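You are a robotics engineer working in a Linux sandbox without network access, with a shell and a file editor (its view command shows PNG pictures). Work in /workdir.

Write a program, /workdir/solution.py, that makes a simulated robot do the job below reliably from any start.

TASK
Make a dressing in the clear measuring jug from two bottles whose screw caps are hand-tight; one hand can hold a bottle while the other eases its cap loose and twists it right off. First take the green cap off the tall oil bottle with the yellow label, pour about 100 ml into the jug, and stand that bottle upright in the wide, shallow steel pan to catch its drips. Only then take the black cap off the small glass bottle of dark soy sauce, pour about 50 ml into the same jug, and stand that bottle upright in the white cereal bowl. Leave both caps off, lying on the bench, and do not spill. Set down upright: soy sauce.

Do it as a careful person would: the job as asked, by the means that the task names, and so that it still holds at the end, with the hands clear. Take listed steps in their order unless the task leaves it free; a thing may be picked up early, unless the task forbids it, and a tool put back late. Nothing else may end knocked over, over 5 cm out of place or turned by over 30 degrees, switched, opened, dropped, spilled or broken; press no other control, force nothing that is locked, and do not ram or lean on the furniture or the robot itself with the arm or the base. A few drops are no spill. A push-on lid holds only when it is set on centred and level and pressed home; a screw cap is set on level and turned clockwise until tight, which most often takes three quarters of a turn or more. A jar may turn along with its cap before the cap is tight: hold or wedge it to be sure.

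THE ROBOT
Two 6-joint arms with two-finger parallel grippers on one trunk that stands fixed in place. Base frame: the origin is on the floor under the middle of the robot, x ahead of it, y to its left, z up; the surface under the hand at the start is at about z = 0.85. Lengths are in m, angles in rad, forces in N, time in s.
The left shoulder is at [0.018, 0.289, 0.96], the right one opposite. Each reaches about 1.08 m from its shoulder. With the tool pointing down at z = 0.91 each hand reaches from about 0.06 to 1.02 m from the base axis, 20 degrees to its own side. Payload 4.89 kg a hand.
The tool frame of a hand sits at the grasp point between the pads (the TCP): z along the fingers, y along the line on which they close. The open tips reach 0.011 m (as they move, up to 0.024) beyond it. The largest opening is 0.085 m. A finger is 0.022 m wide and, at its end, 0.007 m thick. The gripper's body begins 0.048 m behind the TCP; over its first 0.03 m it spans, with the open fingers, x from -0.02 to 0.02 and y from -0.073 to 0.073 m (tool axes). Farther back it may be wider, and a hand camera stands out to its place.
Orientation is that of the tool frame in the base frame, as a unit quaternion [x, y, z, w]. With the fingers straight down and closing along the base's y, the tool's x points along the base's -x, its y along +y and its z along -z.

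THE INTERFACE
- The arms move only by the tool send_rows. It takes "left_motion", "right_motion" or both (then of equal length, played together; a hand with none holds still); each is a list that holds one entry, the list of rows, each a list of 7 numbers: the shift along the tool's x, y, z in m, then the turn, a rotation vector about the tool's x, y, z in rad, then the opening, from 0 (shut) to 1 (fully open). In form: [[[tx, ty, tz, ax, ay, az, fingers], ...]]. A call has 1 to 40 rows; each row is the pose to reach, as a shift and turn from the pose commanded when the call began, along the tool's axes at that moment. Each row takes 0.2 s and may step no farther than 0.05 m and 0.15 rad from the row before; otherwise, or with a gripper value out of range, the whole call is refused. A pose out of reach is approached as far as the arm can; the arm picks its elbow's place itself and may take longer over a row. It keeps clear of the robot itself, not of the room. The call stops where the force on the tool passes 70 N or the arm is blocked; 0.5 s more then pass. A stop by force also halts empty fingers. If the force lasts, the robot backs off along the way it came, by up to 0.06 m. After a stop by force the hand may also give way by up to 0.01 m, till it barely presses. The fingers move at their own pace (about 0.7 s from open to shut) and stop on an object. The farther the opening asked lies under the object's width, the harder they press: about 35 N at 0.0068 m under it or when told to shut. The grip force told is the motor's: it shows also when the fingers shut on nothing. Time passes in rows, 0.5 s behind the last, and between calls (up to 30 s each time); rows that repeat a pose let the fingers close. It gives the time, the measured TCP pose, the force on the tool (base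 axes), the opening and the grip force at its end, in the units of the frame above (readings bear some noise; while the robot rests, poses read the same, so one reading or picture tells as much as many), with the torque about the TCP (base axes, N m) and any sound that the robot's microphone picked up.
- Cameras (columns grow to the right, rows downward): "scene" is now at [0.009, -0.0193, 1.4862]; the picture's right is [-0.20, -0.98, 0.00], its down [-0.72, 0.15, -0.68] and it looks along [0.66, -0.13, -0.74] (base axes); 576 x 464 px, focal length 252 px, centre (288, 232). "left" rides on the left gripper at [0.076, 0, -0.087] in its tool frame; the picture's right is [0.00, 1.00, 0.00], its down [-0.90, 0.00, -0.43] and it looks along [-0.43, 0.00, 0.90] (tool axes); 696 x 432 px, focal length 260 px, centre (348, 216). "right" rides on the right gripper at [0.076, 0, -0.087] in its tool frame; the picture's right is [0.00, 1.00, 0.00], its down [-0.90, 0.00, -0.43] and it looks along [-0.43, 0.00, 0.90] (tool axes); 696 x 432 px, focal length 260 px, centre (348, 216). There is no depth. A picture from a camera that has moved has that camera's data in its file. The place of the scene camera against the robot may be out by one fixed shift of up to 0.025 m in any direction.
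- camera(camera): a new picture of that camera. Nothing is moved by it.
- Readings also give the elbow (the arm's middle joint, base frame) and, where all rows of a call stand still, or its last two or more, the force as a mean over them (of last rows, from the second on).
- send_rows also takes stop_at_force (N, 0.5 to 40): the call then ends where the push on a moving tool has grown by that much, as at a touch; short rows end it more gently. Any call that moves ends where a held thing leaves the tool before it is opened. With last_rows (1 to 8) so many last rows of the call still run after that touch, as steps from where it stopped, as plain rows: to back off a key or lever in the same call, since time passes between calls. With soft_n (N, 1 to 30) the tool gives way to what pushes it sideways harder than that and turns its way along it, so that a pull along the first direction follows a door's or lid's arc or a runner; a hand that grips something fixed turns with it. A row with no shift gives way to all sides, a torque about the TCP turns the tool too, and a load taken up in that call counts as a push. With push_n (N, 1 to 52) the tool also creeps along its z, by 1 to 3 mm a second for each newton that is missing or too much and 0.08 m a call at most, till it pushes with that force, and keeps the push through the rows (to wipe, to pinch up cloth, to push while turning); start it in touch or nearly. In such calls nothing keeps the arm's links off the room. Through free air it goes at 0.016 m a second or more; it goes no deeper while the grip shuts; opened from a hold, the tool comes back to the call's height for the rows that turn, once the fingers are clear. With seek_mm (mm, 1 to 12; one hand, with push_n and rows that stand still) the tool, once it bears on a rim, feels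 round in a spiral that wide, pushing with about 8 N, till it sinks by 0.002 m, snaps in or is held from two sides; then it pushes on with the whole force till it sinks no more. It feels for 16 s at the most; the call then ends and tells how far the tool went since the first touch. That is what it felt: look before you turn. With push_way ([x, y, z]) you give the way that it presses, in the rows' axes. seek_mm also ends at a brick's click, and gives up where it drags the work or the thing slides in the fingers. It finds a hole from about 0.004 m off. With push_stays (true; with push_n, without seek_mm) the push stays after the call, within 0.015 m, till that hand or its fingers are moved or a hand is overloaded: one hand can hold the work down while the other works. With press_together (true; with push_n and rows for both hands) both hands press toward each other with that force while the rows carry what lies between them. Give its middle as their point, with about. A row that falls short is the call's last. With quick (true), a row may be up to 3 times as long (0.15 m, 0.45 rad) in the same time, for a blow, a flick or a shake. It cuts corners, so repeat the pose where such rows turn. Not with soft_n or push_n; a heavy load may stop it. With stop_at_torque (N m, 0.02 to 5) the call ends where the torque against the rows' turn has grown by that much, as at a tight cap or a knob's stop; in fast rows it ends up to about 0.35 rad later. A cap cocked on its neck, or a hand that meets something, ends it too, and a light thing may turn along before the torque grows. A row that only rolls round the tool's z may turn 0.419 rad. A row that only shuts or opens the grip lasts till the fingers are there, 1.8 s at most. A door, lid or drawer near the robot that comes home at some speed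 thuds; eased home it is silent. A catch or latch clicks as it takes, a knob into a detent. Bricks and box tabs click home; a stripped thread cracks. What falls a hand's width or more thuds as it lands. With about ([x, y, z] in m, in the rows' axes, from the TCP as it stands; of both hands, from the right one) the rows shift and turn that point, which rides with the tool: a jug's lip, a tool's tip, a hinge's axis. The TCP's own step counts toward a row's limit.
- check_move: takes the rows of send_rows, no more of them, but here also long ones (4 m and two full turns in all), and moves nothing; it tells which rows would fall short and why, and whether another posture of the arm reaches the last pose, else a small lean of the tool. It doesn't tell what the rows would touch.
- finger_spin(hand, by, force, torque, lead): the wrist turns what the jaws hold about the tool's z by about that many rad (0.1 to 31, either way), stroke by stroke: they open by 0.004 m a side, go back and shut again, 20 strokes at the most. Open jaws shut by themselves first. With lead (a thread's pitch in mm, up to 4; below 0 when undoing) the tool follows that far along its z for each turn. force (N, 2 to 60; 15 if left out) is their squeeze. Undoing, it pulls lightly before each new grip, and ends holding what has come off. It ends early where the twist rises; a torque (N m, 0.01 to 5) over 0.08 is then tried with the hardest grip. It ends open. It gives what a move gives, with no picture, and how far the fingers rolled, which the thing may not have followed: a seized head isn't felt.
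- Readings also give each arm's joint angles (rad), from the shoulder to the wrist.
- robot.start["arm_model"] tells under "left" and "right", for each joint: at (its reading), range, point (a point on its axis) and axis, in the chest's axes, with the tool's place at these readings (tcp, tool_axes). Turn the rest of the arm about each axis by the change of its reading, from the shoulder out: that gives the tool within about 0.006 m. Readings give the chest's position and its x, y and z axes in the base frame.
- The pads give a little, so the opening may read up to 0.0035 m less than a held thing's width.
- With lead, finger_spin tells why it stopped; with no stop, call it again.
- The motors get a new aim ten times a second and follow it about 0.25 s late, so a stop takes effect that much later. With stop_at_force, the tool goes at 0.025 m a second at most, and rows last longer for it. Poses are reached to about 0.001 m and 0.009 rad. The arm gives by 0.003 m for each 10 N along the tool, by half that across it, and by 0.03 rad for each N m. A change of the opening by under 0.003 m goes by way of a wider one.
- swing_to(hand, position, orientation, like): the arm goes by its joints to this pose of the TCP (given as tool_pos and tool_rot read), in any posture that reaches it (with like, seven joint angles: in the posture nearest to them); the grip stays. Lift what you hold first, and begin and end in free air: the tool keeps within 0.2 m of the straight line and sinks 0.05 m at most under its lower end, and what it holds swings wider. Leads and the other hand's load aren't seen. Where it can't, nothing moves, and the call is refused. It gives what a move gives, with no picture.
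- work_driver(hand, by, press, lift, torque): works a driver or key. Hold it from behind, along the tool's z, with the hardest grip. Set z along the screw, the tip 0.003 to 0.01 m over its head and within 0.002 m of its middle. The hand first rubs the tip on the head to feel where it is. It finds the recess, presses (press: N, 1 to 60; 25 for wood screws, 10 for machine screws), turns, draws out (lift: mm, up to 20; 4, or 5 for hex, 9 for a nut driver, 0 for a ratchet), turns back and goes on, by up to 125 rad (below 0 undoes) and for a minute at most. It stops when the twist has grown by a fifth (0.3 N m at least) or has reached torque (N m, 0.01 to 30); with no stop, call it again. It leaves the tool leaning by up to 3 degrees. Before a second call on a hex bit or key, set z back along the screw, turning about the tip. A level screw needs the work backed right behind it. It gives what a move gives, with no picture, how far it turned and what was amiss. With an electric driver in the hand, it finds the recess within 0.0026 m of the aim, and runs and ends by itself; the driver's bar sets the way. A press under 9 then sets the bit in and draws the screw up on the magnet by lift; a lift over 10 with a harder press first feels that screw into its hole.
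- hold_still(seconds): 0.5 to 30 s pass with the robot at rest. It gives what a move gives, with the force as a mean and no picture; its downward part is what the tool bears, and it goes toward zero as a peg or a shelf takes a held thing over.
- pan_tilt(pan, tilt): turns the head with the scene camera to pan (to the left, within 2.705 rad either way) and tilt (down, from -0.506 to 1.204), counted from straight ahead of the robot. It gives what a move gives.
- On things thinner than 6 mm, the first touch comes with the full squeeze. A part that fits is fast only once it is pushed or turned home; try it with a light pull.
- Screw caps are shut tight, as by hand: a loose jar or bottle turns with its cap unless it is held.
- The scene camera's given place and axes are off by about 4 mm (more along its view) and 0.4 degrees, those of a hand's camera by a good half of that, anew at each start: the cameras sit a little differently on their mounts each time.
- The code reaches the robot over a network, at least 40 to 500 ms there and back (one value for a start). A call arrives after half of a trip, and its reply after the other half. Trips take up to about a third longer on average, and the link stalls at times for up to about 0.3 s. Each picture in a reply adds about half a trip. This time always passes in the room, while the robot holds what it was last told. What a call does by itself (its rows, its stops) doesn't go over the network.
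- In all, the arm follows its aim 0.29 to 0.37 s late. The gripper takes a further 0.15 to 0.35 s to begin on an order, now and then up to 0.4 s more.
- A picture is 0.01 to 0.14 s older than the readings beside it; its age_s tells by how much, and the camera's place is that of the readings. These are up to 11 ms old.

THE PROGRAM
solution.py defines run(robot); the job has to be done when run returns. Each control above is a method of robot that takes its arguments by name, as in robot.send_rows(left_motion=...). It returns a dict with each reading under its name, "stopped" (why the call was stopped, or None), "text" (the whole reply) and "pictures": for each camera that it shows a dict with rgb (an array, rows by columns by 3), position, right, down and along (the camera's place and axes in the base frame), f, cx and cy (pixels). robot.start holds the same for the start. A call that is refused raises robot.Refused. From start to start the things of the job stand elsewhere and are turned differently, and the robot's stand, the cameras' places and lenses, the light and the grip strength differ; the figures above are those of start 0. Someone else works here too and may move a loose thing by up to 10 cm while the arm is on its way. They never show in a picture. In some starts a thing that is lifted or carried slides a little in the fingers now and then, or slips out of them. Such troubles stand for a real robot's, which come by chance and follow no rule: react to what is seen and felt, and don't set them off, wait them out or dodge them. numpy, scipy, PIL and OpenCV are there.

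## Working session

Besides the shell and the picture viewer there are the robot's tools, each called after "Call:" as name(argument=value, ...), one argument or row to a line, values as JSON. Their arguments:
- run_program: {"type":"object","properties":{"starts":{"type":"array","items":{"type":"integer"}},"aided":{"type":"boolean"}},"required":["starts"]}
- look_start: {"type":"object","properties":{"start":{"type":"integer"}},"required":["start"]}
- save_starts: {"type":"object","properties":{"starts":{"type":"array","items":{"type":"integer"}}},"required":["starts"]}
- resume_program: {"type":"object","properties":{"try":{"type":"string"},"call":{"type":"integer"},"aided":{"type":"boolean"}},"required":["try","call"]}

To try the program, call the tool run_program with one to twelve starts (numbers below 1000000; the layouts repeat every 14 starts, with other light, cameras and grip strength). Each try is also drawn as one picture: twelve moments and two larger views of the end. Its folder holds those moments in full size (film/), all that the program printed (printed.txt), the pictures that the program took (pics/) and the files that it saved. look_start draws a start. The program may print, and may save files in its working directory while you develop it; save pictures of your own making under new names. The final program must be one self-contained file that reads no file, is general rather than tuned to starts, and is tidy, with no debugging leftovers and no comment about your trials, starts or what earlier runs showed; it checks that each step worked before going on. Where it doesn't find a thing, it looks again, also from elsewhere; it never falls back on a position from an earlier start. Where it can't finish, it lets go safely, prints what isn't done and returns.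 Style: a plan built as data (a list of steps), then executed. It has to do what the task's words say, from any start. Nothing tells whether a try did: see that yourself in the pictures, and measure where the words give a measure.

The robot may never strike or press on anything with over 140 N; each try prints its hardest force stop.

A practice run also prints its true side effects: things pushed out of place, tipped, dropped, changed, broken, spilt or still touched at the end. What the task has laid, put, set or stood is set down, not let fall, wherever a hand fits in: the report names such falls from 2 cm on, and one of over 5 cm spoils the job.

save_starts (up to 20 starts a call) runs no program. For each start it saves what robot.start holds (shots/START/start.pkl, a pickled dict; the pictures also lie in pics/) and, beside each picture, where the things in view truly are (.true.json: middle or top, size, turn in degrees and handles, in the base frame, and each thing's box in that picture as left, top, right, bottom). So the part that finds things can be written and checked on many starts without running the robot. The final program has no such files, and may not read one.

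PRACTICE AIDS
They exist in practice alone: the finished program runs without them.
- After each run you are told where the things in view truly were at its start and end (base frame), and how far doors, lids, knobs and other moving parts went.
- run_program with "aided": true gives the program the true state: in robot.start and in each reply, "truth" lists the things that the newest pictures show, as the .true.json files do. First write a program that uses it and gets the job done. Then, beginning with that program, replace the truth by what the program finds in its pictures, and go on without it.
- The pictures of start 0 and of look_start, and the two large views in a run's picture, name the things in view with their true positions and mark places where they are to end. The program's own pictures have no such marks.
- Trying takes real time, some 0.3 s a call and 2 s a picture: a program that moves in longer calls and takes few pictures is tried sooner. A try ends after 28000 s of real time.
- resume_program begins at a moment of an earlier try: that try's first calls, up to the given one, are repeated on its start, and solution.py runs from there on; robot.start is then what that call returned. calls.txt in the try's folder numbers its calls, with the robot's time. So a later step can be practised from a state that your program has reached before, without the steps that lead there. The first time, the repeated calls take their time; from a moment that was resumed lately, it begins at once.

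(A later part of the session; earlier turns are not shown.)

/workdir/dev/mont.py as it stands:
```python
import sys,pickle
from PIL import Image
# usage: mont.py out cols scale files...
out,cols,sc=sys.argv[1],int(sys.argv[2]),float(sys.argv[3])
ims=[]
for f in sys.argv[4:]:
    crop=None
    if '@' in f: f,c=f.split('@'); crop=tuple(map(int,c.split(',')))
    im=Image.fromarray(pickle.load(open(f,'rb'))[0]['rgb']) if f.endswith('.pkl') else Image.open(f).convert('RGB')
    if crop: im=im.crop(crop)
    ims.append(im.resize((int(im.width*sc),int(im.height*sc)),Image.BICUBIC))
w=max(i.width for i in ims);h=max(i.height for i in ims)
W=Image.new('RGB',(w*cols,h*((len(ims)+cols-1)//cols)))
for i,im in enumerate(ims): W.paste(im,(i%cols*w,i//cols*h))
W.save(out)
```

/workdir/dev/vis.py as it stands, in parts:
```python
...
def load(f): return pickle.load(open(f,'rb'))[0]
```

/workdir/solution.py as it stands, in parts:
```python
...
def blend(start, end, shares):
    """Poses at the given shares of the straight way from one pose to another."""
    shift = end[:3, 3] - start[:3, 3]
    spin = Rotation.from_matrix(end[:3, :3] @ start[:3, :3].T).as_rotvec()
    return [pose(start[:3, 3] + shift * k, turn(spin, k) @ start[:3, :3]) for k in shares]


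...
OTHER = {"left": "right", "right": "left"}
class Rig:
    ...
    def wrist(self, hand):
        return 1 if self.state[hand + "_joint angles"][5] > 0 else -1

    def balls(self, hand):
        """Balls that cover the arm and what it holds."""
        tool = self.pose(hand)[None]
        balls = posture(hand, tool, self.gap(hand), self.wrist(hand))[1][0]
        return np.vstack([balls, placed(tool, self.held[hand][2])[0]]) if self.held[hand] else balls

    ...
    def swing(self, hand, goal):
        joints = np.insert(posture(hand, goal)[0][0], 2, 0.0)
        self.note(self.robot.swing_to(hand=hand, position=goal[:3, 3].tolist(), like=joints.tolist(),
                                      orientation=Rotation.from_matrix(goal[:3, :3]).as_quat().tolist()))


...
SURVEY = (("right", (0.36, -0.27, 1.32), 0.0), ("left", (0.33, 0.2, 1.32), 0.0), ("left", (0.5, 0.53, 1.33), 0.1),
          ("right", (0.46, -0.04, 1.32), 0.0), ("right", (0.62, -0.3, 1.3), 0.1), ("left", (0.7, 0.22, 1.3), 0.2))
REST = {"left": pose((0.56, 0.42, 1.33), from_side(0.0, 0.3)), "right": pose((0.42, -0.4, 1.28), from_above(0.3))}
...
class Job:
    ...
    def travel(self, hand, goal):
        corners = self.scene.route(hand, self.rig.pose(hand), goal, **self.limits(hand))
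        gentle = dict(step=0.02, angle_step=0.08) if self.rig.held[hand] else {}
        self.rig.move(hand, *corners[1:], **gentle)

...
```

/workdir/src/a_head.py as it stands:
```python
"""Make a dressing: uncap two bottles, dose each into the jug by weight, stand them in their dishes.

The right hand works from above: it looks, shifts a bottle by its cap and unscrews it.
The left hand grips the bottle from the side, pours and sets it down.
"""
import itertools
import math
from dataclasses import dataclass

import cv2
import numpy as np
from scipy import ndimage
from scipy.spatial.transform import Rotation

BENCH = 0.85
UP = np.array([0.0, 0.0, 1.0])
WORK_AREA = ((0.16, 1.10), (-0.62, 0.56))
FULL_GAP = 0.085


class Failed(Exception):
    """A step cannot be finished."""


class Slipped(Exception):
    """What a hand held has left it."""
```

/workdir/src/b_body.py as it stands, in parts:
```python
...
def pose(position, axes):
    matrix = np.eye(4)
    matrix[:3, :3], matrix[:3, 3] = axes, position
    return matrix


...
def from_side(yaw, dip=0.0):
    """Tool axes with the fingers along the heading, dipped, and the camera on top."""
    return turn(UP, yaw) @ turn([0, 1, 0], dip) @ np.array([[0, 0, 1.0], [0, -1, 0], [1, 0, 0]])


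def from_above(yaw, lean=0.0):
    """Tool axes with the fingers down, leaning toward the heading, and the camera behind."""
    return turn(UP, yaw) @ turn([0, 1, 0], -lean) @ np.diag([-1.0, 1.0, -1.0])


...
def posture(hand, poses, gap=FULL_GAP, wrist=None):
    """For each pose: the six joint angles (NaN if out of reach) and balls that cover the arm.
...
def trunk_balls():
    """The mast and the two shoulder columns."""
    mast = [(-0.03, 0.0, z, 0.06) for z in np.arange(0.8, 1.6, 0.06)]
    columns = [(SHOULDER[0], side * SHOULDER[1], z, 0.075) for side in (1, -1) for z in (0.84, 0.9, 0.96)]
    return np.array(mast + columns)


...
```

```bash
cd /workdir; for s in 2 3 4 5 6 7; do echo "== $s"; grep -v "dose\|text: taken" runs/010_start$s/log.txt | tail -n 13 | cut -c1-170; done; grep -h "TRUTH\|inhand" runs/010_start*/log.txt
```

```text
== 2
 399.2 #113    route left [0.56 0.42 1.33] 5 top 1.33 room 0.037 0.2s
 403.9 #114 STEP steady the soy sauce bottle
 403.9 #114    route right [0.425 0.27  1.176] 2 top 1.19 room 0.057 0.0s
 407.7 #116    locate soy 1 [0.358 0.233] 0.87 err [-2.5  1.5] 0.6s
 407.7 #116    spot [0.358 0.233] 0 room 0.068
 407.7 #116    route right [0.358 0.233 1.1  ] 2 top 1.18 room 0.047 0.0s
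 413.5 #118    locate soy 1 [0.362 0.233] 0.61 err [1.5 2. ] 0.6s
 413.5 #118    route right [0.358 0.233 1.1  ] 5 top 1.10 room 0.047 0.2s
 422.3 #121    locate soy 1 [0.359 0.23 ] 0.62 err [-1.5 -1.5] 0.4s
 422.3 #121    route right [0.36  0.231 1.085] 2 top 1.10 room 0.034 0.1s
 433.0 #124    fingers right 0 0.0271 38.5 [-0.2, -0.8, -1.1]
 433.0 #124 STEP hold the soy sauce bottle
 433.0 #124 END
== 3
 456.1 #130    route left [0.56 0.42 1.33] 2 top 1.33 room 0.034 0.1s
 460.2 #131 STEP steady the soy sauce bottle
 460.2 #131    route right [0.339 0.181 1.176] 2 top 1.18 room 0.088 0.0s
 463.7 #133    locate soy 1 [0.275 0.141] 0.87 err [-1. -4.] 0.5s
 463.7 #133    spot [0.275 0.141] -20 room 0.068
 463.7 #133    route right [0.275 0.141 1.1  ] 2 top 1.18 room 0.047 0.0s
 468.8 #135    locate soy 1 [0.274 0.144] 0.63 err [-2.5 -1.5] 0.4s
 468.8 #135    route right [0.275 0.141 1.1  ] 5 top 1.10 room 0.046 0.2s
 477.8 #138    locate soy 1 [0.278 0.146] 0.53 err [1.5 1. ] 0.4s
 477.8 #138    route right [0.276 0.145 1.085] 2 top 1.10 room 0.034 0.1s
 490.8 #142    fingers right 0 0.0274 40.0 [-0.1, -0.3, -1.3]
 490.8 #142 STEP hold the soy sauce bottle
 490.8 #142 END
== 4
 416.4 #118    fingers right 0 0.0271 45.3 [0.4, -0.1, -0.1]
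 417.9 #119    route right [0.448 0.287 1.06 ] 2 top 1.06 room 0.057 0.0s
 424.3 #122    stop send_rows right [0.4489, 0.288, 1.0408] [0.2, -1.0, -1.4] 0.0271 stopped in row 13 (right hand): the force on the tool changed by as much as was asked
 425.8 #123    fingers right 0.064 0.064 0.1 [0.2, 0.3, 0.0]
 427.3 #124    route right [0.45 0.29 1.1 ] 2 top 1.10 room 0.024 0.1s
 431.3 #126    locate soy 1 [0.454 0.289] 0.63 err [ 3.5 -1.5] 0.4s
 431.3 #126    route right [0.45 0.29 1.1 ] 2 top 1.10 room 0.024 0.0s
 439.2 #129    locate soy 1 [0.446 0.29 ] 0.62 err [-4.5 -0.5] 0.4s
 439.2 #129    route right [0.45  0.289 1.085] 2 top 1.10 room 0.025 0.1s
 449.4 #132    fingers right 0 0.0269 44.5 [-0.1, 0.3, -0.3]
 449.4 #132 STEP hold the soy sauce bottle
 449.4 #132    route left [0.368 0.275 0.953] 5 top 1.33 room 0.011 1.0s
 454.1 #133 END
== 5
  59.4 #18    fingers right 0 0.0362 46.7 [1.7, -1.0, -0.1]
  61.1 #19    route right [0.48 0.11 1.15] 2 top 1.15 room 0.104 0.0s
  68.3 #22    stop send_rows right [0.4803, 0.1099, 1.1287] [0.0, 1.1, -9.1] 0.0362 stopped in row 14 (right hand): the force on the tool changed by as much as was asked;
  70.0 #23    fingers right 0.073 0.0736 0.1 [-1.4, -0.1, -0.5]
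  71.7 #24    route right [0.48 0.11 1.19] 2 top 1.19 room 0.033 0.3s
  76.7 #26    locate oil 1 [0.481 0.111] 0.57 err [ 0.  -0.5] 0.5s
  76.7 #26    route right [0.48 0.11 1.19] 5 top 1.19 room 0.043 0.4s
  86.3 #29    locate oil 1 [0.481 0.113] 0.52 err [0.  1.5] 0.5s
  86.3 #29    flats 15 err 4
  86.3 #29    route right [0.481 0.112 1.175] 2 top 1.19 room 0.030 0.2s
  98.1 #32    fingers right 0 0.0363 46.1 [-0.6, -0.3, 0.4]
  98.1 #32 STEP hold the oil bottle
  98.1 #32 END
== 6
 457.9 #127    route right [0.448 0.287 1.06 ] 2 top 1.06 room 0.080 0.0s
 464.2 #130    stop send_rows right [0.4487, 0.2877, 1.0403] [-0.9, 0.4, -2.6] 0.0276 stopped in row 12 (right hand): the force on the tool changed by as much as was aske
 465.9 #131    fingers right 0.064 0.0645 0.0 [1.6, 0.6, 0.4]
 467.5 #132    route right [0.45 0.29 1.1 ] 2 top 1.10 room 0.024 0.2s
 471.6 #134    locate soy 1 [0.45  0.292] 0.63 err [1.  0.5] 0.4s
 471.6 #134    route right [0.45 0.29 1.1 ] 2 top 1.10 room 0.024 0.0s
 479.8 #137    locate soy 1 [0.447 0.29 ] 0.61 err [-2. -1.] 0.4s
 479.8 #137    route right [0.449 0.291 1.085] 2 top 1.10 room 0.025 0.1s
 490.6 #140    fingers right 0 0.0271 45.1 [0.1, -0.7, 0.2]
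 490.6 #140 STEP hold the soy sauce bottle
 490.6 #140    route left [0.367 0.276 0.953] 5 top 1.33 room 0.011 1.0s
 495.3 #141    stop send_rows left [0.4287, 0.4243, 1.0738] [-1.2, -1.1, 1.0] 0.0849 stopped in row 15 (left hand): the arm was blocked (arm near the robot's body); the c
 495.3 #141 END
== 7
  56.7 #18    fingers right 0 0.0363 37.0 [0.3, 0.9, -0.4]
  58.4 #19    route right [0.57 0.05 1.15] 2 top 1.15 room 0.093 0.0s
  66.6 #22    stop send_rows right [0.5699, 0.051, 1.1309] [0.1, 0.0, -8.7] 0.0363 stopped in row 12 (right hand): the force on the tool changed by as much as was asked; 
  68.5 #23    fingers right 0.073 0.0729 0.0 [0.0, 0.4, 0.5]
  70.3 #24    route right [0.57 0.05 1.19] 2 top 1.19 room 0.036 0.4s
  73.6 #26    locate oil 1 [0.571 0.054] 0.55 err [0.5 1.5] 0.4s
  73.6 #26    route right [0.57 0.05 1.19] 5 top 1.19 room 0.042 0.4s
  83.4 #29    locate oil 1 [0.571 0.05 ] 0.52 err [-0. -2.] 0.4s
  83.4 #29    flats 26 err -2
  83.4 #29    route right [0.571 0.052 1.175] 5 top 1.19 room 0.029 0.4s
  98.7 #33    fingers right 0 0.0363 38.1 [1.7, 0.0, 0.5]
  98.7 #33 STEP hold the oil bottle
  98.7 #33 END
 163.3 #47    inhand left oil [18. -0.  0.] tilt 0
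 175.9 #52    inhand left oil [19.  0.  0.] tilt 0
 411.3 #112    inhand left oil [19.  0.  1.] tilt 0
 520.4 #143    inhand left soy [ 8.  0. -1.] tilt 0
 534.8 #148    inhand left soy [ 7.  0. -0.] tilt 0
 797.2 #220    inhand left soy [ 7. -0. -0.] tilt 0
 155.9 #47    inhand left oil [18.  0. -0.] tilt 0
 171.5 #52    inhand left oil [18. -1. -1.] tilt 0
 387.9 #108    inhand left oil [18.  0. -1.] tilt 0
 163.5 #48    inhand left oil [18.  0. -0.] tilt 0
 177.5 #53    inhand left oil [18.  0.  0.] tilt 0
 444.3 #125    inhand left oil [18.  0. -0.] tilt 0
 137.3 #38    inhand left oil [19. -0.  0.] tilt 0
 151.2 #43    inhand left oil [-0.  0.  0.] tilt 0
 391.7 #107    inhand left oil [-1.  0.  1.] tilt 0
 164.6 #48    inhand left oil [18.  1. -0.] tilt 0
 180.4 #53    inhand left oil [19. -0. -0.] tilt 0
 421.1 #115    inhand left oil [19.  0. -0.] tilt 0
```

```bash
cd /workdir; python3 dev/mont.py /tmp/m.png 3 0.75 $(for s in 2 3 4 5 6 7; do ls runs/010_start$s/film/11*; done)
```

```text
(no output)
```

View /tmp/m.png

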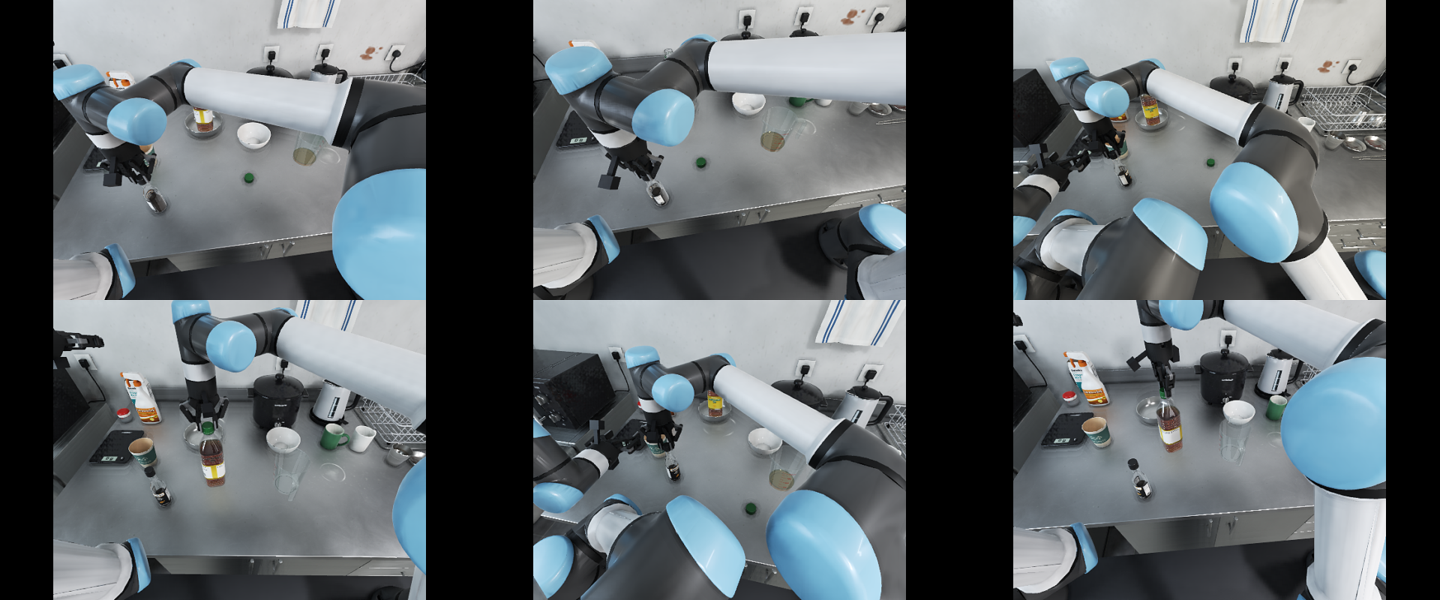

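```bash
cd /workdir; for s in 1 2 3 4 6; do echo "== $s"; grep "dose" runs/010_start$s/log.txt | awk '{printf "%s/%s>%s  ", $4,$6,$8} END{print ""}'; done; tail -n 3 runs/010_start4/calls.txt | cut -c1-300; grep -h "locate" runs/010_start*/log.txt | awk '{print $4,$5,$0}' | sed 's/ *\[[^]]*\] */ /' | awk '{print $1,$2,$8}' | sort | awk '{k=$1" "$2; a[k]=a[k]" "$3} END{for(k in a) print k":"a[k]}' | sort; grep -h handle runs/010_start*/log.txt
```

```text
== 1
62.00/8.65>0.0  63.50/8.77>0.1  65.00/8.71>0.2  66.50/8.70>0.2  67.25/8.85>0.0  68.75/8.76>0.1  70.25/8.74>0.2  71.75/8.87>0.1  73.25/8.73>0.2  74.00/8.88>0.1  75.50/8.70>0.3  76.25/8.74>0.2  77.00/8.88>0.1  78.50/8.62>1.2  79.25/8.46>28.7  79.62/8.46>40.3  80.00/8.15>63.0  80.38/8.06>79.3  80.00/7.88>89.7  79.62/7.83>94.9  79.25/7.96>92.2  79.62/7.94>91.5  80.00/8.08>89.2  80.38/7.97>93.8  80.38/7.93>96.6  80.38/7.94>97.4  62.00/7.82>99.2  66.00/1.77>0.0  68.50/1.71>0.4  70.00/1.72>0.6  71.50/1.81>0.2  73.00/1.79>0.2  74.50/1.85>0.1  76.00/1.83>0.1  77.50/1.94>0.1  79.00/1.72>0.5  80.50/1.75>0.6  82.00/1.82>0.3  83.50/1.92>0.1  85.00/1.93>0.1  86.50/1.75>0.6  88.00/1.75>1.0  89.50/1.60>10.5  90.25/1.62>17.4  91.00/1.51>27.1  91.75/1.44>33.2  92.50/1.32>40.7  92.50/1.38>40.9  92.88/1.40>41.7  93.25/1.36>43.4  93.25/1.40>42.6  93.62/1.37>43.6  94.00/1.36>44.9  94.00/1.33>45.0  94.38/1.19>48.0  94.00/1.42>46.1  94.38/1.25>46.9  94.38/1.24>47.4  94.38/1.11>48.9  66.00/1.26>48.4  
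== 2
62.00/8.75>0.0  63.50/8.65>0.4  64.25/8.63>1.1  65.00/8.70>0.4  65.75/8.62>0.9  66.50/8.76>0.2  68.00/8.73>0.2  68.75/8.65>0.5  69.50/8.76>0.1  71.00/8.57>2.3  71.38/8.70>0.4  72.12/8.81>0.1  73.62/8.64>0.7  74.38/8.74>0.2  75.12/8.67>0.3  75.88/8.70>0.3  76.62/8.84>0.1  78.12/8.56>2.7  78.50/8.62>1.8  79.25/8.44>30.9  79.62/8.17>60.4  80.00/8.19>70.2  80.38/8.03>83.2  80.00/7.74>97.1  62.00/7.97>86.1  
== 3
62.00/8.74>0.0  63.50/8.69>0.2  64.25/8.79>0.1  65.75/8.68>0.5  66.50/8.64>0.9  67.25/8.80>0.1  68.75/8.68>0.5  69.50/8.69>0.4  70.25/8.74>0.2  71.00/8.64>0.6  71.75/8.68>0.4  72.50/8.69>0.3  73.25/8.59>1.4  74.00/8.67>0.5  74.75/8.69>0.3  75.50/8.57>1.8  76.25/8.79>0.1  77.75/8.76>0.2  78.50/8.65>0.4  79.25/8.45>19.7  79.62/8.27>51.9  80.00/8.08>72.5  80.00/8.10>78.0  80.38/7.81>95.4  78.88/7.88>95.0  79.62/7.92>93.8  79.62/7.89>93.5  79.62/7.95>91.8  80.00/7.89>92.9  80.00/7.82>95.0  80.00/7.99>92.8  80.38/7.84>97.5  62.00/7.82>97.9  
== 4
62.00/8.75>0.0  63.50/8.75>0.2  64.25/8.62>1.0  65.00/8.62>1.8  65.75/8.77>0.2  67.25/8.78>0.2  68.75/8.80>0.1  70.25/8.71>0.4  71.00/8.81>0.1  72.50/8.85>0.1  74.00/8.78>0.2  74.75/8.65>0.8  75.50/8.71>0.5  76.25/8.56>5.3  76.62/8.64>2.7  77.38/8.73>0.3  78.12/8.73>0.3  78.88/8.59>1.8  79.62/8.26>53.5  79.62/8.21>64.9  80.00/8.09>77.5  80.00/7.94>88.0  79.62/7.89>91.6  79.62/8.04>87.6  80.00/7.94>90.8  80.00/7.98>91.1  80.00/8.00>90.2  80.38/7.80>98.7  62.00/7.74>105.5  
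== 6
62.00/8.76>0.0  63.50/8.80>0.1  65.00/8.62>1.9  65.38/8.78>0.2  66.88/8.70>0.5  67.62/8.78>0.2  69.12/8.72>0.4  69.88/8.71>0.3  70.62/8.71>0.3  71.38/8.72>0.3  72.12/8.51>10.8  72.50/8.60>8.5  73.25/8.65>1.7  74.00/8.70>0.3  74.75/8.72>0.2  75.50/8.70>0.3  76.25/8.68>0.4  77.00/8.66>0.5  77.75/8.60>1.4  78.50/8.62>1.4  79.25/8.35>42.6  79.62/8.26>58.3  80.00/8.18>69.2  80.38/8.05>81.4  80.38/7.94>90.1  80.00/7.92>92.0  79.62/7.66>101.8  62.00/7.86>95.8  
131 447.9 s send_rows
132 449.4 s send_rows
133 454.1 s send_rows
bowl 1: 0.75
bowl 6: 0.63 0.63 0.65 0.66 0.69 0.71 0.71
jug 1: 0.47 0.48 0.53 0.54 0.54 0.55 0.56 0.57 0.57 0.58 0.59 0.59
jug 6: 0.40 0.40 0.41 0.41 0.41 0.44 0.45
oil 1: 0.39 0.51 0.51 0.51 0.52 0.52 0.53 0.55 0.55 0.56 0.56 0.56 0.57 0.57 0.57 0.57 0.57 0.57 0.57 0.58 0.61
oil 6: 0.54 0.55 0.55 0.56 0.56 0.56 0.62
pan 1: 0.56 0.59 0.59 0.59 0.60
pan 6: 0.47 0.48 0.49 0.50 0.51 0.53 0.58
soy 1: 0.53 0.60 0.61 0.61 0.62 0.62 0.63 0.63 0.63 0.63 0.63 0.87 0.87 0.89 0.95
soy 6: 0.45 0.47 0.47 0.47 0.49 0.51 0.52
  19.2 #12    handle 285 err -1
  18.3 #12    handle 95 err 102
  19.4 #12    handle 261 err -1
  19.6 #12    handle 263 err -1
  21.6 #12    handle 177 err 0
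  20.4 #12    handle 270 err -1
  21.3 #12    handle 184 err 0
```

```bash
cd /workdir; cat dev/base.py | head -60; cat dev/data.py; cat dev/tp2.py; ls dev; cat start0/*.json 2>/dev/null | head -c 300
```

```text
import numpy as np, cv2, math, pickle, json
from scipy.spatial.transform import Rotation as Rot
UP=np.array([0.,0.,1.]); MIRROR=np.diag([1.,-1.,1.])
SH=np.array([0.06,0.42,0.96])
def unit(v):
    v=np.asarray(v,float); return v/np.linalg.norm(v)
def turn(axis,a): return Rot.from_rotvec(unit(axis)*a).as_matrix()
def side(yaw,pitch=0.,roll=0.):
    z=np.array([math.cos(yaw)*math.cos(pitch),math.sin(yaw)*math.cos(pitch),-math.sin(pitch)])
    y=np.array([math.sin(yaw),-math.cos(yaw),0.])
    return np.c_[np.cross(y,z),y,z]@turn(UP,roll)
def ik(hand,p,R,wrist):
    if hand=='right': p=MIRROR@p; R=MIRROR@R@MIRROR
    z=R[:,2]; w3=p-0.242*z; d=w3-SH; r=math.hypot(d[0],d[1])
    if r<0.14: return None
    phi=math.atan2(d[1],d[0])+math.asin(0.134/r)
    e=np.array([math.cos(phi),math.sin(phi),0]); n=np.array([-e[1],e[0],0])
    q5=wrist*math.acos(np.clip(-z@n,-1,1))
    u=-np.cross(n,z)/math.sin(q5)
    sig=math.atan2(-u[2],u@e)
    w=d-0.1*u; a,b=w@e,w[2]
    c=(a*a+b*b-0.425**2-0.392**2)/(2*0.425*0.392)
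    if abs(c)>1: return None
    q3=math.acos(c); q2=math.atan2(a,b)-math.atan2(0.392*math.sin(q3),0.425+0.392*c)
    q4=(q2+q3-sig+1.15)%(2*math.pi)-1.15
    q6=math.atan2(np.cross(-u,R[:,0])@-z,-u@R[:,0])
    return np.array([-phi,q2,0,q3,q4,q5,q6])
class Dev:
    def __init__(s,robot):
        s.r=robot; s.last=robot.start; s.cmd={}; s.open={}; s.n=0
        for h in('left','right'):
            s.cmd[h]=s.pose(h); s.open[h]=1.0 if s.last[h+'_finger_gap']>0.08 else 0.0
    def pose(s,h): return np.array(s.last[h+'_tool_pos']),Rot.from_quat(s.last[h+'_tool_rot']).as_matrix()
    def take(s,r):
        s.last={**s.last,**r}; return r
    def swing(s,h,p,R,wrist):
        q=ik(h,np.array(p),R,wrist)
        r=s.take(s.r.swing_to(hand=h,position=list(map(float,p)),orientation=Rot.from_matrix(R).as_quat().tolist(),like=q.tolist()))
        s.cmd[h]=(np.array(p),R); print('swing',h,np.round(q,2),r[h+'_joint angles'],r['stopped'],r['clock']); return r
    def rows(s,h,poses,opening=None,**kw):
        if opening is not None: s.open[h]=opening
        for i in range(0,len(poses),40):
            p0,R0=s.cmd[h]; ch=poses[i:i+40]
            rows=[[*map(float,R0.T@(p-p0)),*map(float,Rot.from_matrix(R0.T@R).as_rotvec()),float(s.open[h])] for p,R in ch]
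            r=s.take(s.r.send_rows(**{h+'_motion':[rows]},**kw))
            s.cmd[h]=ch[-1]
            if r['stopped']:
                print('STOP',r['stopped']); s.cmd[h]=s.pose(h); break
        return r
    def move(s,h,p=None,R=None,step=0.035,rstep=0.12,opening=None,**kw):
        p0,R0=s.cmd[h]; p=p0 if p is None else np.array(p,float); R=R0 if R is None else R
        rv=Rot.from_matrix(R0.T@R).as_rotvec()
        n=max(1,math.ceil(np.linalg.norm(p-p0)/step),math.ceil(np.linalg.norm(rv)/rstep))
        return s.rows(h,[(p0+(p-p0)*k/n,R0@Rot.from_rotvec(rv*k/n).as_matrix()) for k in range(1,n+1)],opening,**kw)
    def pic(s,c,name=None):
        r=s.r.camera(camera=c); p=r['pictures'][c]
        if name: pickle.dump((p,r.get('truth')),open(name+'.pkl','wb'))
        return p
def truth(r,name):
    t=r['truth']
import pickle,glob,numpy as np,json
def truth_of(things):
    T={}
    for t in things:
        n=t['name']; c=np.array(t.get('centre',t.get('top',[0,0,0])))
        if n=='sunflower oil bottle': T['oil']=c[:2]; T['oil_yaw']=t['yaw']
        if n=='soy sauce bottle': T['soy']=c[:2]
        if n=='measuring jug':
            a=np.radians(t['yaw']); T['jug']=c[:2]-0.0125*np.array([np.cos(a),np.sin(a)]); T['jug_yaw']=t['yaw']
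        if n=='shallow pan': T['pan']=c[:2]
        if n=='bowl': T['bowl']=c[:2]
        if n=='used noodle cup': T['cup']=c[:2]
    return T
def surveys():
    for f in sorted(glob.glob('/workdir/runs/*/survey.pkl')):
        S=pickle.load(open(f,'rb')); T={}
        for s in S: T.update(truth_of(s[2]))
        yield f.split('/')[-2],[s[1] for s in S],T
exec(open('tp.py').read().split('for s in range(14)')[0])
for s in (1,8,12,7):
    T={}
    for ss in (s,s+14):
      for f in glob.glob(f'/workdir/shots/{ss}/pics/*.true.json'): T.update(truth_of(json.load(open(f))['things']))
    S=Scene(); S.places={k:T[k] for k in('oil','soy','jug','pan','bowl')}; S.turns={'oil':0,'jug':np.radians(T['jug_yaw'])}
    C=CL.get(s) or CL[same[s]]; H=C.solid.sum(2); print(s,T.get('cup'),'cupmax',H[25:42,95:112].max())
    b,dish=(OIL,'pan') if s!=7 else (SOY,'bowl')
    if s==7: S.places['oil']=T['pan']
    yaws=np.radians(np.arange(-90,51,10)); grips=[side_grip(b,S.places[dish],y,FLOORS[dish]) for y in yaws]
    print('  none',(S.side_room(b,grips,[b.name,dish])*1000).astype(int)); S.clutter=C
    print('  clut',(S.side_room(b,grips,[b.name,dish])*1000).astype(int))
base.py
build.sh
data.py
debug.py
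e1.py
e2.py
e3.py
e4.py
e5.py
e6.py
mont.py
tc.py
tp.py
tp2.py
tv.py
vis.py
```

```bash
cd /workdir; for s in 1 2 3 4 5 6 7; do echo $s $(stat -c %y runs/010_start$s/v002.pkl | cut -c12-19) $(stat -c %y runs/010_start$s/dbg.pkl | cut -c12-19) $(stat -c %y runs/010_start$s/film.png | cut -c12-19) $(stat -c %y runs/010_start$s/solution.py | cut -c12-19) $(stat -c %y runs/010_start$s/printed.txt | cut -c12-19); done; sed -n 20,62p runs/010_start4/log.txt | cut -c1-150; ls runs/00[2-7]*/*.pkl | tr '\n' ' '
```

```text
1 19:28:17 20:18:42 00:00:00 19:28:07 20:18:03
2 19:27:24 19:57:01 00:00:00 19:27:16 19:57:01
3 19:28:11 20:01:48 00:00:00 19:28:04 20:01:48
4 19:27:24 20:03:06 00:00:00 19:27:16 20:03:06
5 19:27:25 19:30:23 00:00:00 19:27:16 19:30:23
6 19:27:23 20:00:19 00:00:00 19:27:15 20:00:19
7 19:28:16 19:30:51 00:00:00 19:28:07 19:30:51
  19.6 #12    handle 263 err -1
  43.4 #13 STEP steady the oil bottle
  43.4 #13    route right [0.616 0.014 1.24 ] 2 top 1.30 room 0.111 0.0s
  47.7 #15    text: taken
  47.7 #15    locate oil 1 [0.615 0.087] 0.58 err [ 1.5 -2. ] 0.5s
  47.7 #15    flats 88 err 1
  47.7 #15    spot [0.615 0.087] -2 room 0.063
  47.7 #15    route right [0.615 0.087 1.19 ] 2 top 1.24 room 0.046 0.0s
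  53.0 #17    text: taken
  53.0 #17    locate oil 1 [0.617 0.087] 0.61 err [ 3. -2.] 0.4s
  53.0 #17    route right [0.615 0.087 1.19 ] 5 top 1.19 room 0.045 0.3s
  61.7 #20    text: taken
  61.7 #20    locate oil 1 [0.61  0.089] 0.57 err [-3.5  0. ] 0.3s
  61.7 #20    flats 86 err -1
  61.7 #20    route right [0.614 0.088 1.175] 2 top 1.19 room 0.032 0.1s
  72.2 #23    fingers right 0 0.0365 43.8 [-0.2, 0.0, 0.0]
  72.2 #23 STEP hold the oil bottle
  72.2 #23    route left [0.529 0.094 0.974] 5 top 1.33 room 0.031 0.1s
  84.5 #28    fingers left 0 0.0754 44.6 [-0.8, 3.7, 0.1]
  84.5 #28 STEP take the green cap off
 108.5 #29    stop finger_spin right [0.6156, 0.0881, 1.1384] [0.0, -0.1, -0.5] 0.0365 it has come off its thread and is still held -6.458
 110.2 #30    route right [ 0.54  -0.075  0.91 ] 5 top 1.19 room 0.030 2.6s
 130.4 #34    stop send_rows right [0.5398, -0.0757, 0.873] [0.0, 1.9, 0.7] 0.0365 stopped in row 13 (right hand): the force on the tool changed by as
 131.9 #35    fingers right 0.073 0.0731 0.0 [1.4, -0.4, 0.6]
 133.4 #36 STEP pour 100 ml of oil
 133.4 #36    route right [ 0.609 -0.221  1.145] 5 top 1.15 room 0.040 0.1s
 137.3 #38    inhand left oil [19. -0.  0.] tilt 0
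 137.3 #38    text: taken
 137.3 #38    locate jug 1 [ 0.541 -0.259] 0.57 err [1.7 3.6] 0.3s
 140.2 #39    route right [ 0.42 -0.4   1.28] 2 top 1.28 room 0.141 0.0s
 145.0 #40    route left [ 0.671 -0.103  1.009] 2 top 1.01 room 0.051 0.0s
 148.1 #41    route right [ 0.607 -0.221  1.145] 2 top 1.28 room 0.078 0.0s
 151.2 #43    inhand left oil [-0.  0.  0.] tilt 0
 151.2 #43    text: taken
 151.2 #43    locate jug 1 [ 0.541 -0.259] 0.56 err [1.7 3.6] 0.4s
 151.2 #43    route right [ 0.42 -0.4   1.28] 2 top 1.28 room 0.102 0.1s
 156.6 #44    route left [ 0.671 -0.103  1.009] 2 top 1.01 room 0.051 0.0s
 193.4 #47    dose 62.00 30s 8.75 -> 0.0
 198.9 #49    dose 63.50 4s 8.75 -> 0.2
 204.4 #51    dose 64.25 4s 8.62 -> 1.0
 209.9 #53    dose 65.00 4s 8.62 -> 1.8
 215.4 #55    dose 65.75 4s 8.77 -> 0.2
 220.9 #57    dose 67.25 4s 8.78 -> 0.2
runs/002_start0/jug_side.pkl runs/002_start0/jug_top.pkl runs/002_start0/oil_side.pkl runs/002_start0/oil_side2.pkl runs/002_start0/oil_top.pkl runs/002_start0/sc1.pkl runs/002_start0/sc2.pkl runs/002_start0/soy_side.pkl runs/004_start0/held.pkl runs/004_start0/in.pkl runs/004_start0/pre.pkl runs/004_start0/pre2.pkl runs/004_start0/spun.pkl runs/005_start0/afterl.pkl runs/005_start0/afterr.pkl runs/005_start0/caplow.pkl runs/005_start0/capset.pkl runs/005_start0/capup.pkl runs/005_start0/p60l.pkl runs/005_start0/p60r.pkl runs/005_start0/p60s.pkl runs/005_start0/p62.0l.pkl runs/005_start0/p62.0r.pkl runs/005_start0/p63.5l.pkl runs/005_start0/p63.5r.pkl runs/005_start0/p65.0l.pkl runs/005_start0/p65.0r.pkl runs/005_start0/p66.5l.pkl runs/005_start0/p66.5r.pkl runs/005_start0/p68.0l.pkl runs/005_start0/p68.0r.pkl runs/005_start0/p69.5l.pkl runs/005_start0/p69.5r.pkl runs/005_start0/p71.0l.pkl runs/005_start0/p71.0r.pkl runs/005_start0/p72.5l.pkl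 runs/005_start0/p72.5r.pkl runs/005_start0/p74.0l.pkl runs/005_start0/p74.0r.pkl runs/005_start0/p75.5l.pkl runs/005_start0/p75.5r.pkl runs/005_start0/p77.0l.pkl runs/005_start0/p77.0r.pkl runs/005_start0/p78.5l.pkl runs/005_start0/p78.5r.pkl runs/005_start0/p80.0l.pkl runs/005_start0/p80.0r.pkl runs/005_start0/p81.5l.pkl runs/005_start0/p81.5r.pkl runs/006_start0/afterl.pkl runs/006_start0/afterr.pkl runs/006_start0/both.pkl runs/006_start0/bowll.pkl runs/006_start0/bowlr.pkl runs/006_start0/caplow.pkl runs/006_start0/capset.pkl runs/006_start0/capup.pkl runs/006_start0/held.pkl runs/006_start0/other.pkl runs/006_start0/p100r.pkl runs/006_start0/p102r.pkl runs/006_start0/p104r.pkl runs/006_start0/p106r.pkl runs/006_start0/p108r.pkl runs/006_start0/p60l.pkl runs/006_start0/p60r.pkl runs/006_start0/p60s.pkl runs/006_start0/p78r.pkl runs/006_start0/p80r.pkl runs/006_start0/p82r.pkl runs/006_start0/p84r.pkl runs/006_start0/p86r.pkl runs/006_start0/p88r.pkl runs/006_start0/p90r.pkl runs/006_start0/p92r.pkl runs/006_start0/p94r.pkl runs/006_start0/p96r.pkl runs/006_start0/p98r.pkl runs/006_start0/panl.pkl runs/006_start0/pans.pkl runs/006_start0/pre.pkl runs/006_start0/soytop.pkl runs/006_start0/spun.pkl runs/006_start0/trunk.pkl runs/007_start0/a.pkl runs/007_start0/b.pkl runs/007_start0/c.pkl runs/007_start0/d.pkl runs/007_start0/e.pkl 
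```

```bash
cd /workdir; python3 dev/mont.py /tmp/m.png 2 1 runs/004_start0/held.pkl runs/005_start0/p60l.pkl runs/006_start0/held.pkl runs/006_start0/p60l.pkl
```

```text
(no output)
```

View /tmp/m.png

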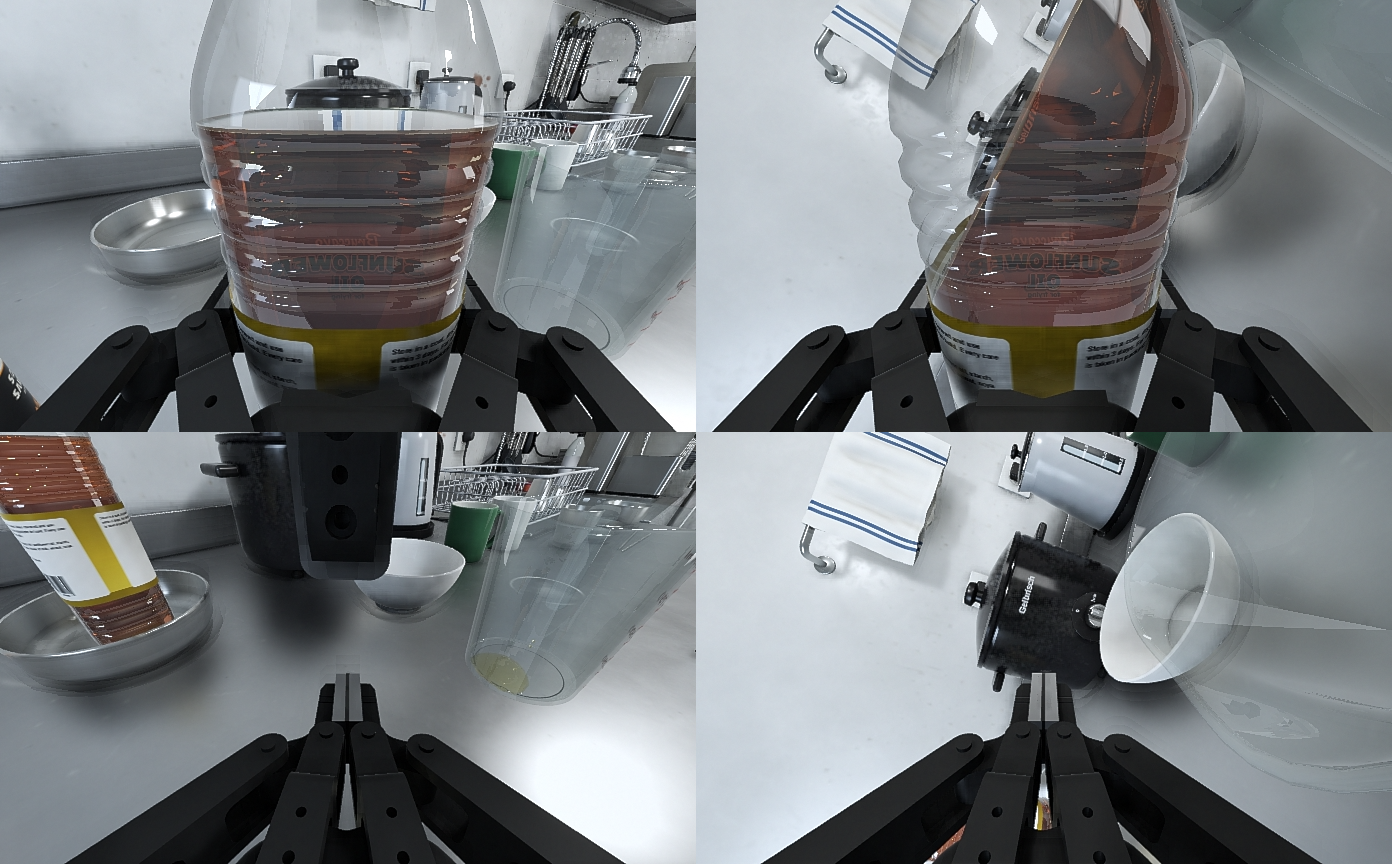

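```bash
cd /workdir; grep -l check_move dev/*.py; grep -h -i -A6 "check_move\|would" runs/00[2-7]*/printed.txt | head -20 | cut -c1-400; cat > /tmp/t.py <<'E'
import re
src=''.join(open('/workdir/src/'+f).read() for f in ('a_head.py','b_body.py'))
exec(src)
for p,yaw,dip in (((0.4287,0.4243,1.0738),8,14),((0.367,0.276,0.953),10,12),((0.367,0.276,1.07),10,12),((0.474,0.168,0.953),-20,12)):
    P=pose(p,from_side(np.radians(yaw),np.radians(dip)))
    j,b=posture('left',P); b=b[0]
    d=lambda A,B:(np.linalg.norm(A[:,None,:3]-B[:,:3],axis=-1)-A[:,None,3]-B[:,3])
    print(j.round(2),'trunk',d(b[12:],trunk_balls()).min().round(3),np.unravel_index(d(b[12:],trunk_balls()).argmin(),(len(b)-12,len(trunk_balls()))),'upper',d(b[17:],b[:6]).min().round(3),'fore-hand',d(b[22:],b[6:15]).min().round(3))
    R=pose((0.449,0.291,1.04),from_above(np.radians(10))); print('   right',d(b,posture('right',R,0.028)[1][0]).min().round(3))
E
python3 /tmp/t.py; python3 - <<'E'
import pickle
s=pickle.load(open('/workdir/shots/0/start.pkl','rb'))
for j in s['arm_model']['left']['joints'] if 'joints' in s['arm_model']['left'] else s['arm_model']['left'].items(): print(j)
E
```

```text
[[-1.09 -0.83  2.46 -0.35 -0.66 -0.33]] trunk 0.098 (np.int64(14), np.int64(16)) upper 0.048 fore-hand 0.054
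   right 0.013
[[ 0.45 -0.26  2.6   0.5  -2.18  0.15]] trunk 0.085 (np.int64(13), np.int64(16)) upper 0.077 fore-hand 0.054
   right 0.066
[[ 0.45 -0.49  2.37  0.05 -2.18  0.15]] trunk 0.137 (np.int64(13), np.int64(16)) upper 0.094 fore-hand 0.058
   right 0.04
[[ 0.18 -0.07  2.45  0.59 -1.41 -0.04]] trunk 0.125 (np.int64(14), np.int64(16)) upper 0.118 fore-hand 0.053
   right 0.027
('at', [0.31137, -0.07121, 0.0, 1.40482, 1.33518, 1.57167, 0.31084])
('range', [[-2.96706, 2.96706], [-1.65806, 1.95477], [0.0, 0.0], [0.03491, 2.86234], [-1.15192, 4.76475], [-2.96706, 2.96706], [-3.05433, 3.05433]])
('point', [[0.06, 0.42, 0.0], [0.0177, 0.2886, 0.0], [0.0177, 0.2886, 0.0], [0.0291, 0.4226, 0.4239], [0.3918, 0.3059, 0.5161], [0.3529, 0.185, 0.5161], [0.4482, 0.1544, 0.4162]])
('axis', [[0.0, 0.0, -1.0], [0.3063, 0.9519, 0.0], [0.0, 0.0, 0.0], [0.3063, 0.9519, 0.0], [-0.3063, -0.9519, 0.0], [0.9519, -0.3063, 0.0016], [-0.0018, -0.0004, 1.0]])
('slides', [False, False, False, False, False, False, False])
('tcp', [0.4485, 0.1545, 0.2742])
('tool_axes', [[-1.0, 0.0005, -0.0018], [0.0005, 1.0, 0.0004], [0.0018, 0.0004, -1.0]])
```

```bash
cd /workdir; cat > dev/e7.py <<'E'

import pickle
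def run(robot):
    job=Job(robot); rig=job.rig; S=[]
    for hand, position, lean in SURVEY:
        job.travel(hand, pose(position, from_above(0.0, lean)))
        r=robot.camera(camera=hand); S.append((hand,r['pictures'][hand],r.get('truth'),rig.balls(OTHER[hand])))
    pickle.dump(S,open('survey2.pkl','wb'))
    rig.swing('left',REST['left'])
    rng=np.random.default_rng(int(1e4*abs(robot.start['left_tool_pos'][0]+robot.start['right_tool_pos'][1])))
    job.travel('right',pose((rng.uniform(.38,.55),rng.uniform(-.05,.15),1.19),from_above(rng.uniform(-1,.3))))
    out=[]
    for i in range(110):
        hand='left' if i<80 else 'right'
        while True:
            if hand=='left': g=pose((rng.uniform(.25,.7),rng.uniform(-.2,.45),rng.uniform(.93,1.25)),from_side(rng.uniform(-1.7,.6),rng.uniform(0,.3)))
            else: g=pose((rng.uniform(.2,.9),rng.uniform(-.45,.4),rng.uniform(.9,1.35)),from_above(rng.uniform(-2,2),rng.uniform(0,.6)))
            P=np.array(blend(rig.pose(hand),g,np.linspace(0,1,21)[1:]))
            j,b=posture(hand,P,wrist=rig.wrist(hand))
            if not np.isnan(j[:,0]).any() or rng.random()<.2: break
        L=np.linalg.inv(rig.pose(hand))@P
        rows=np.c_[L[:,:3,3],Rotation.from_matrix(L[:,:3,:3]).as_rotvec(),np.ones(20)]
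        try: r=robot.check_move(**{hand+'_motion':[rows.tolist()]})
        except robot.Refused as e: r={'text':'REFUSED '+str(e)}
        out.append((hand,P,rig.pose('left'),rig.pose('right'),{k:v for k,v in r.items() if k!='pictures'}))
    pickle.dump(out,open('check.pkl','wb'))
E
cat src/[a-z]_*.py dev/e7.py > solution.py
```

```text
(no output)
```

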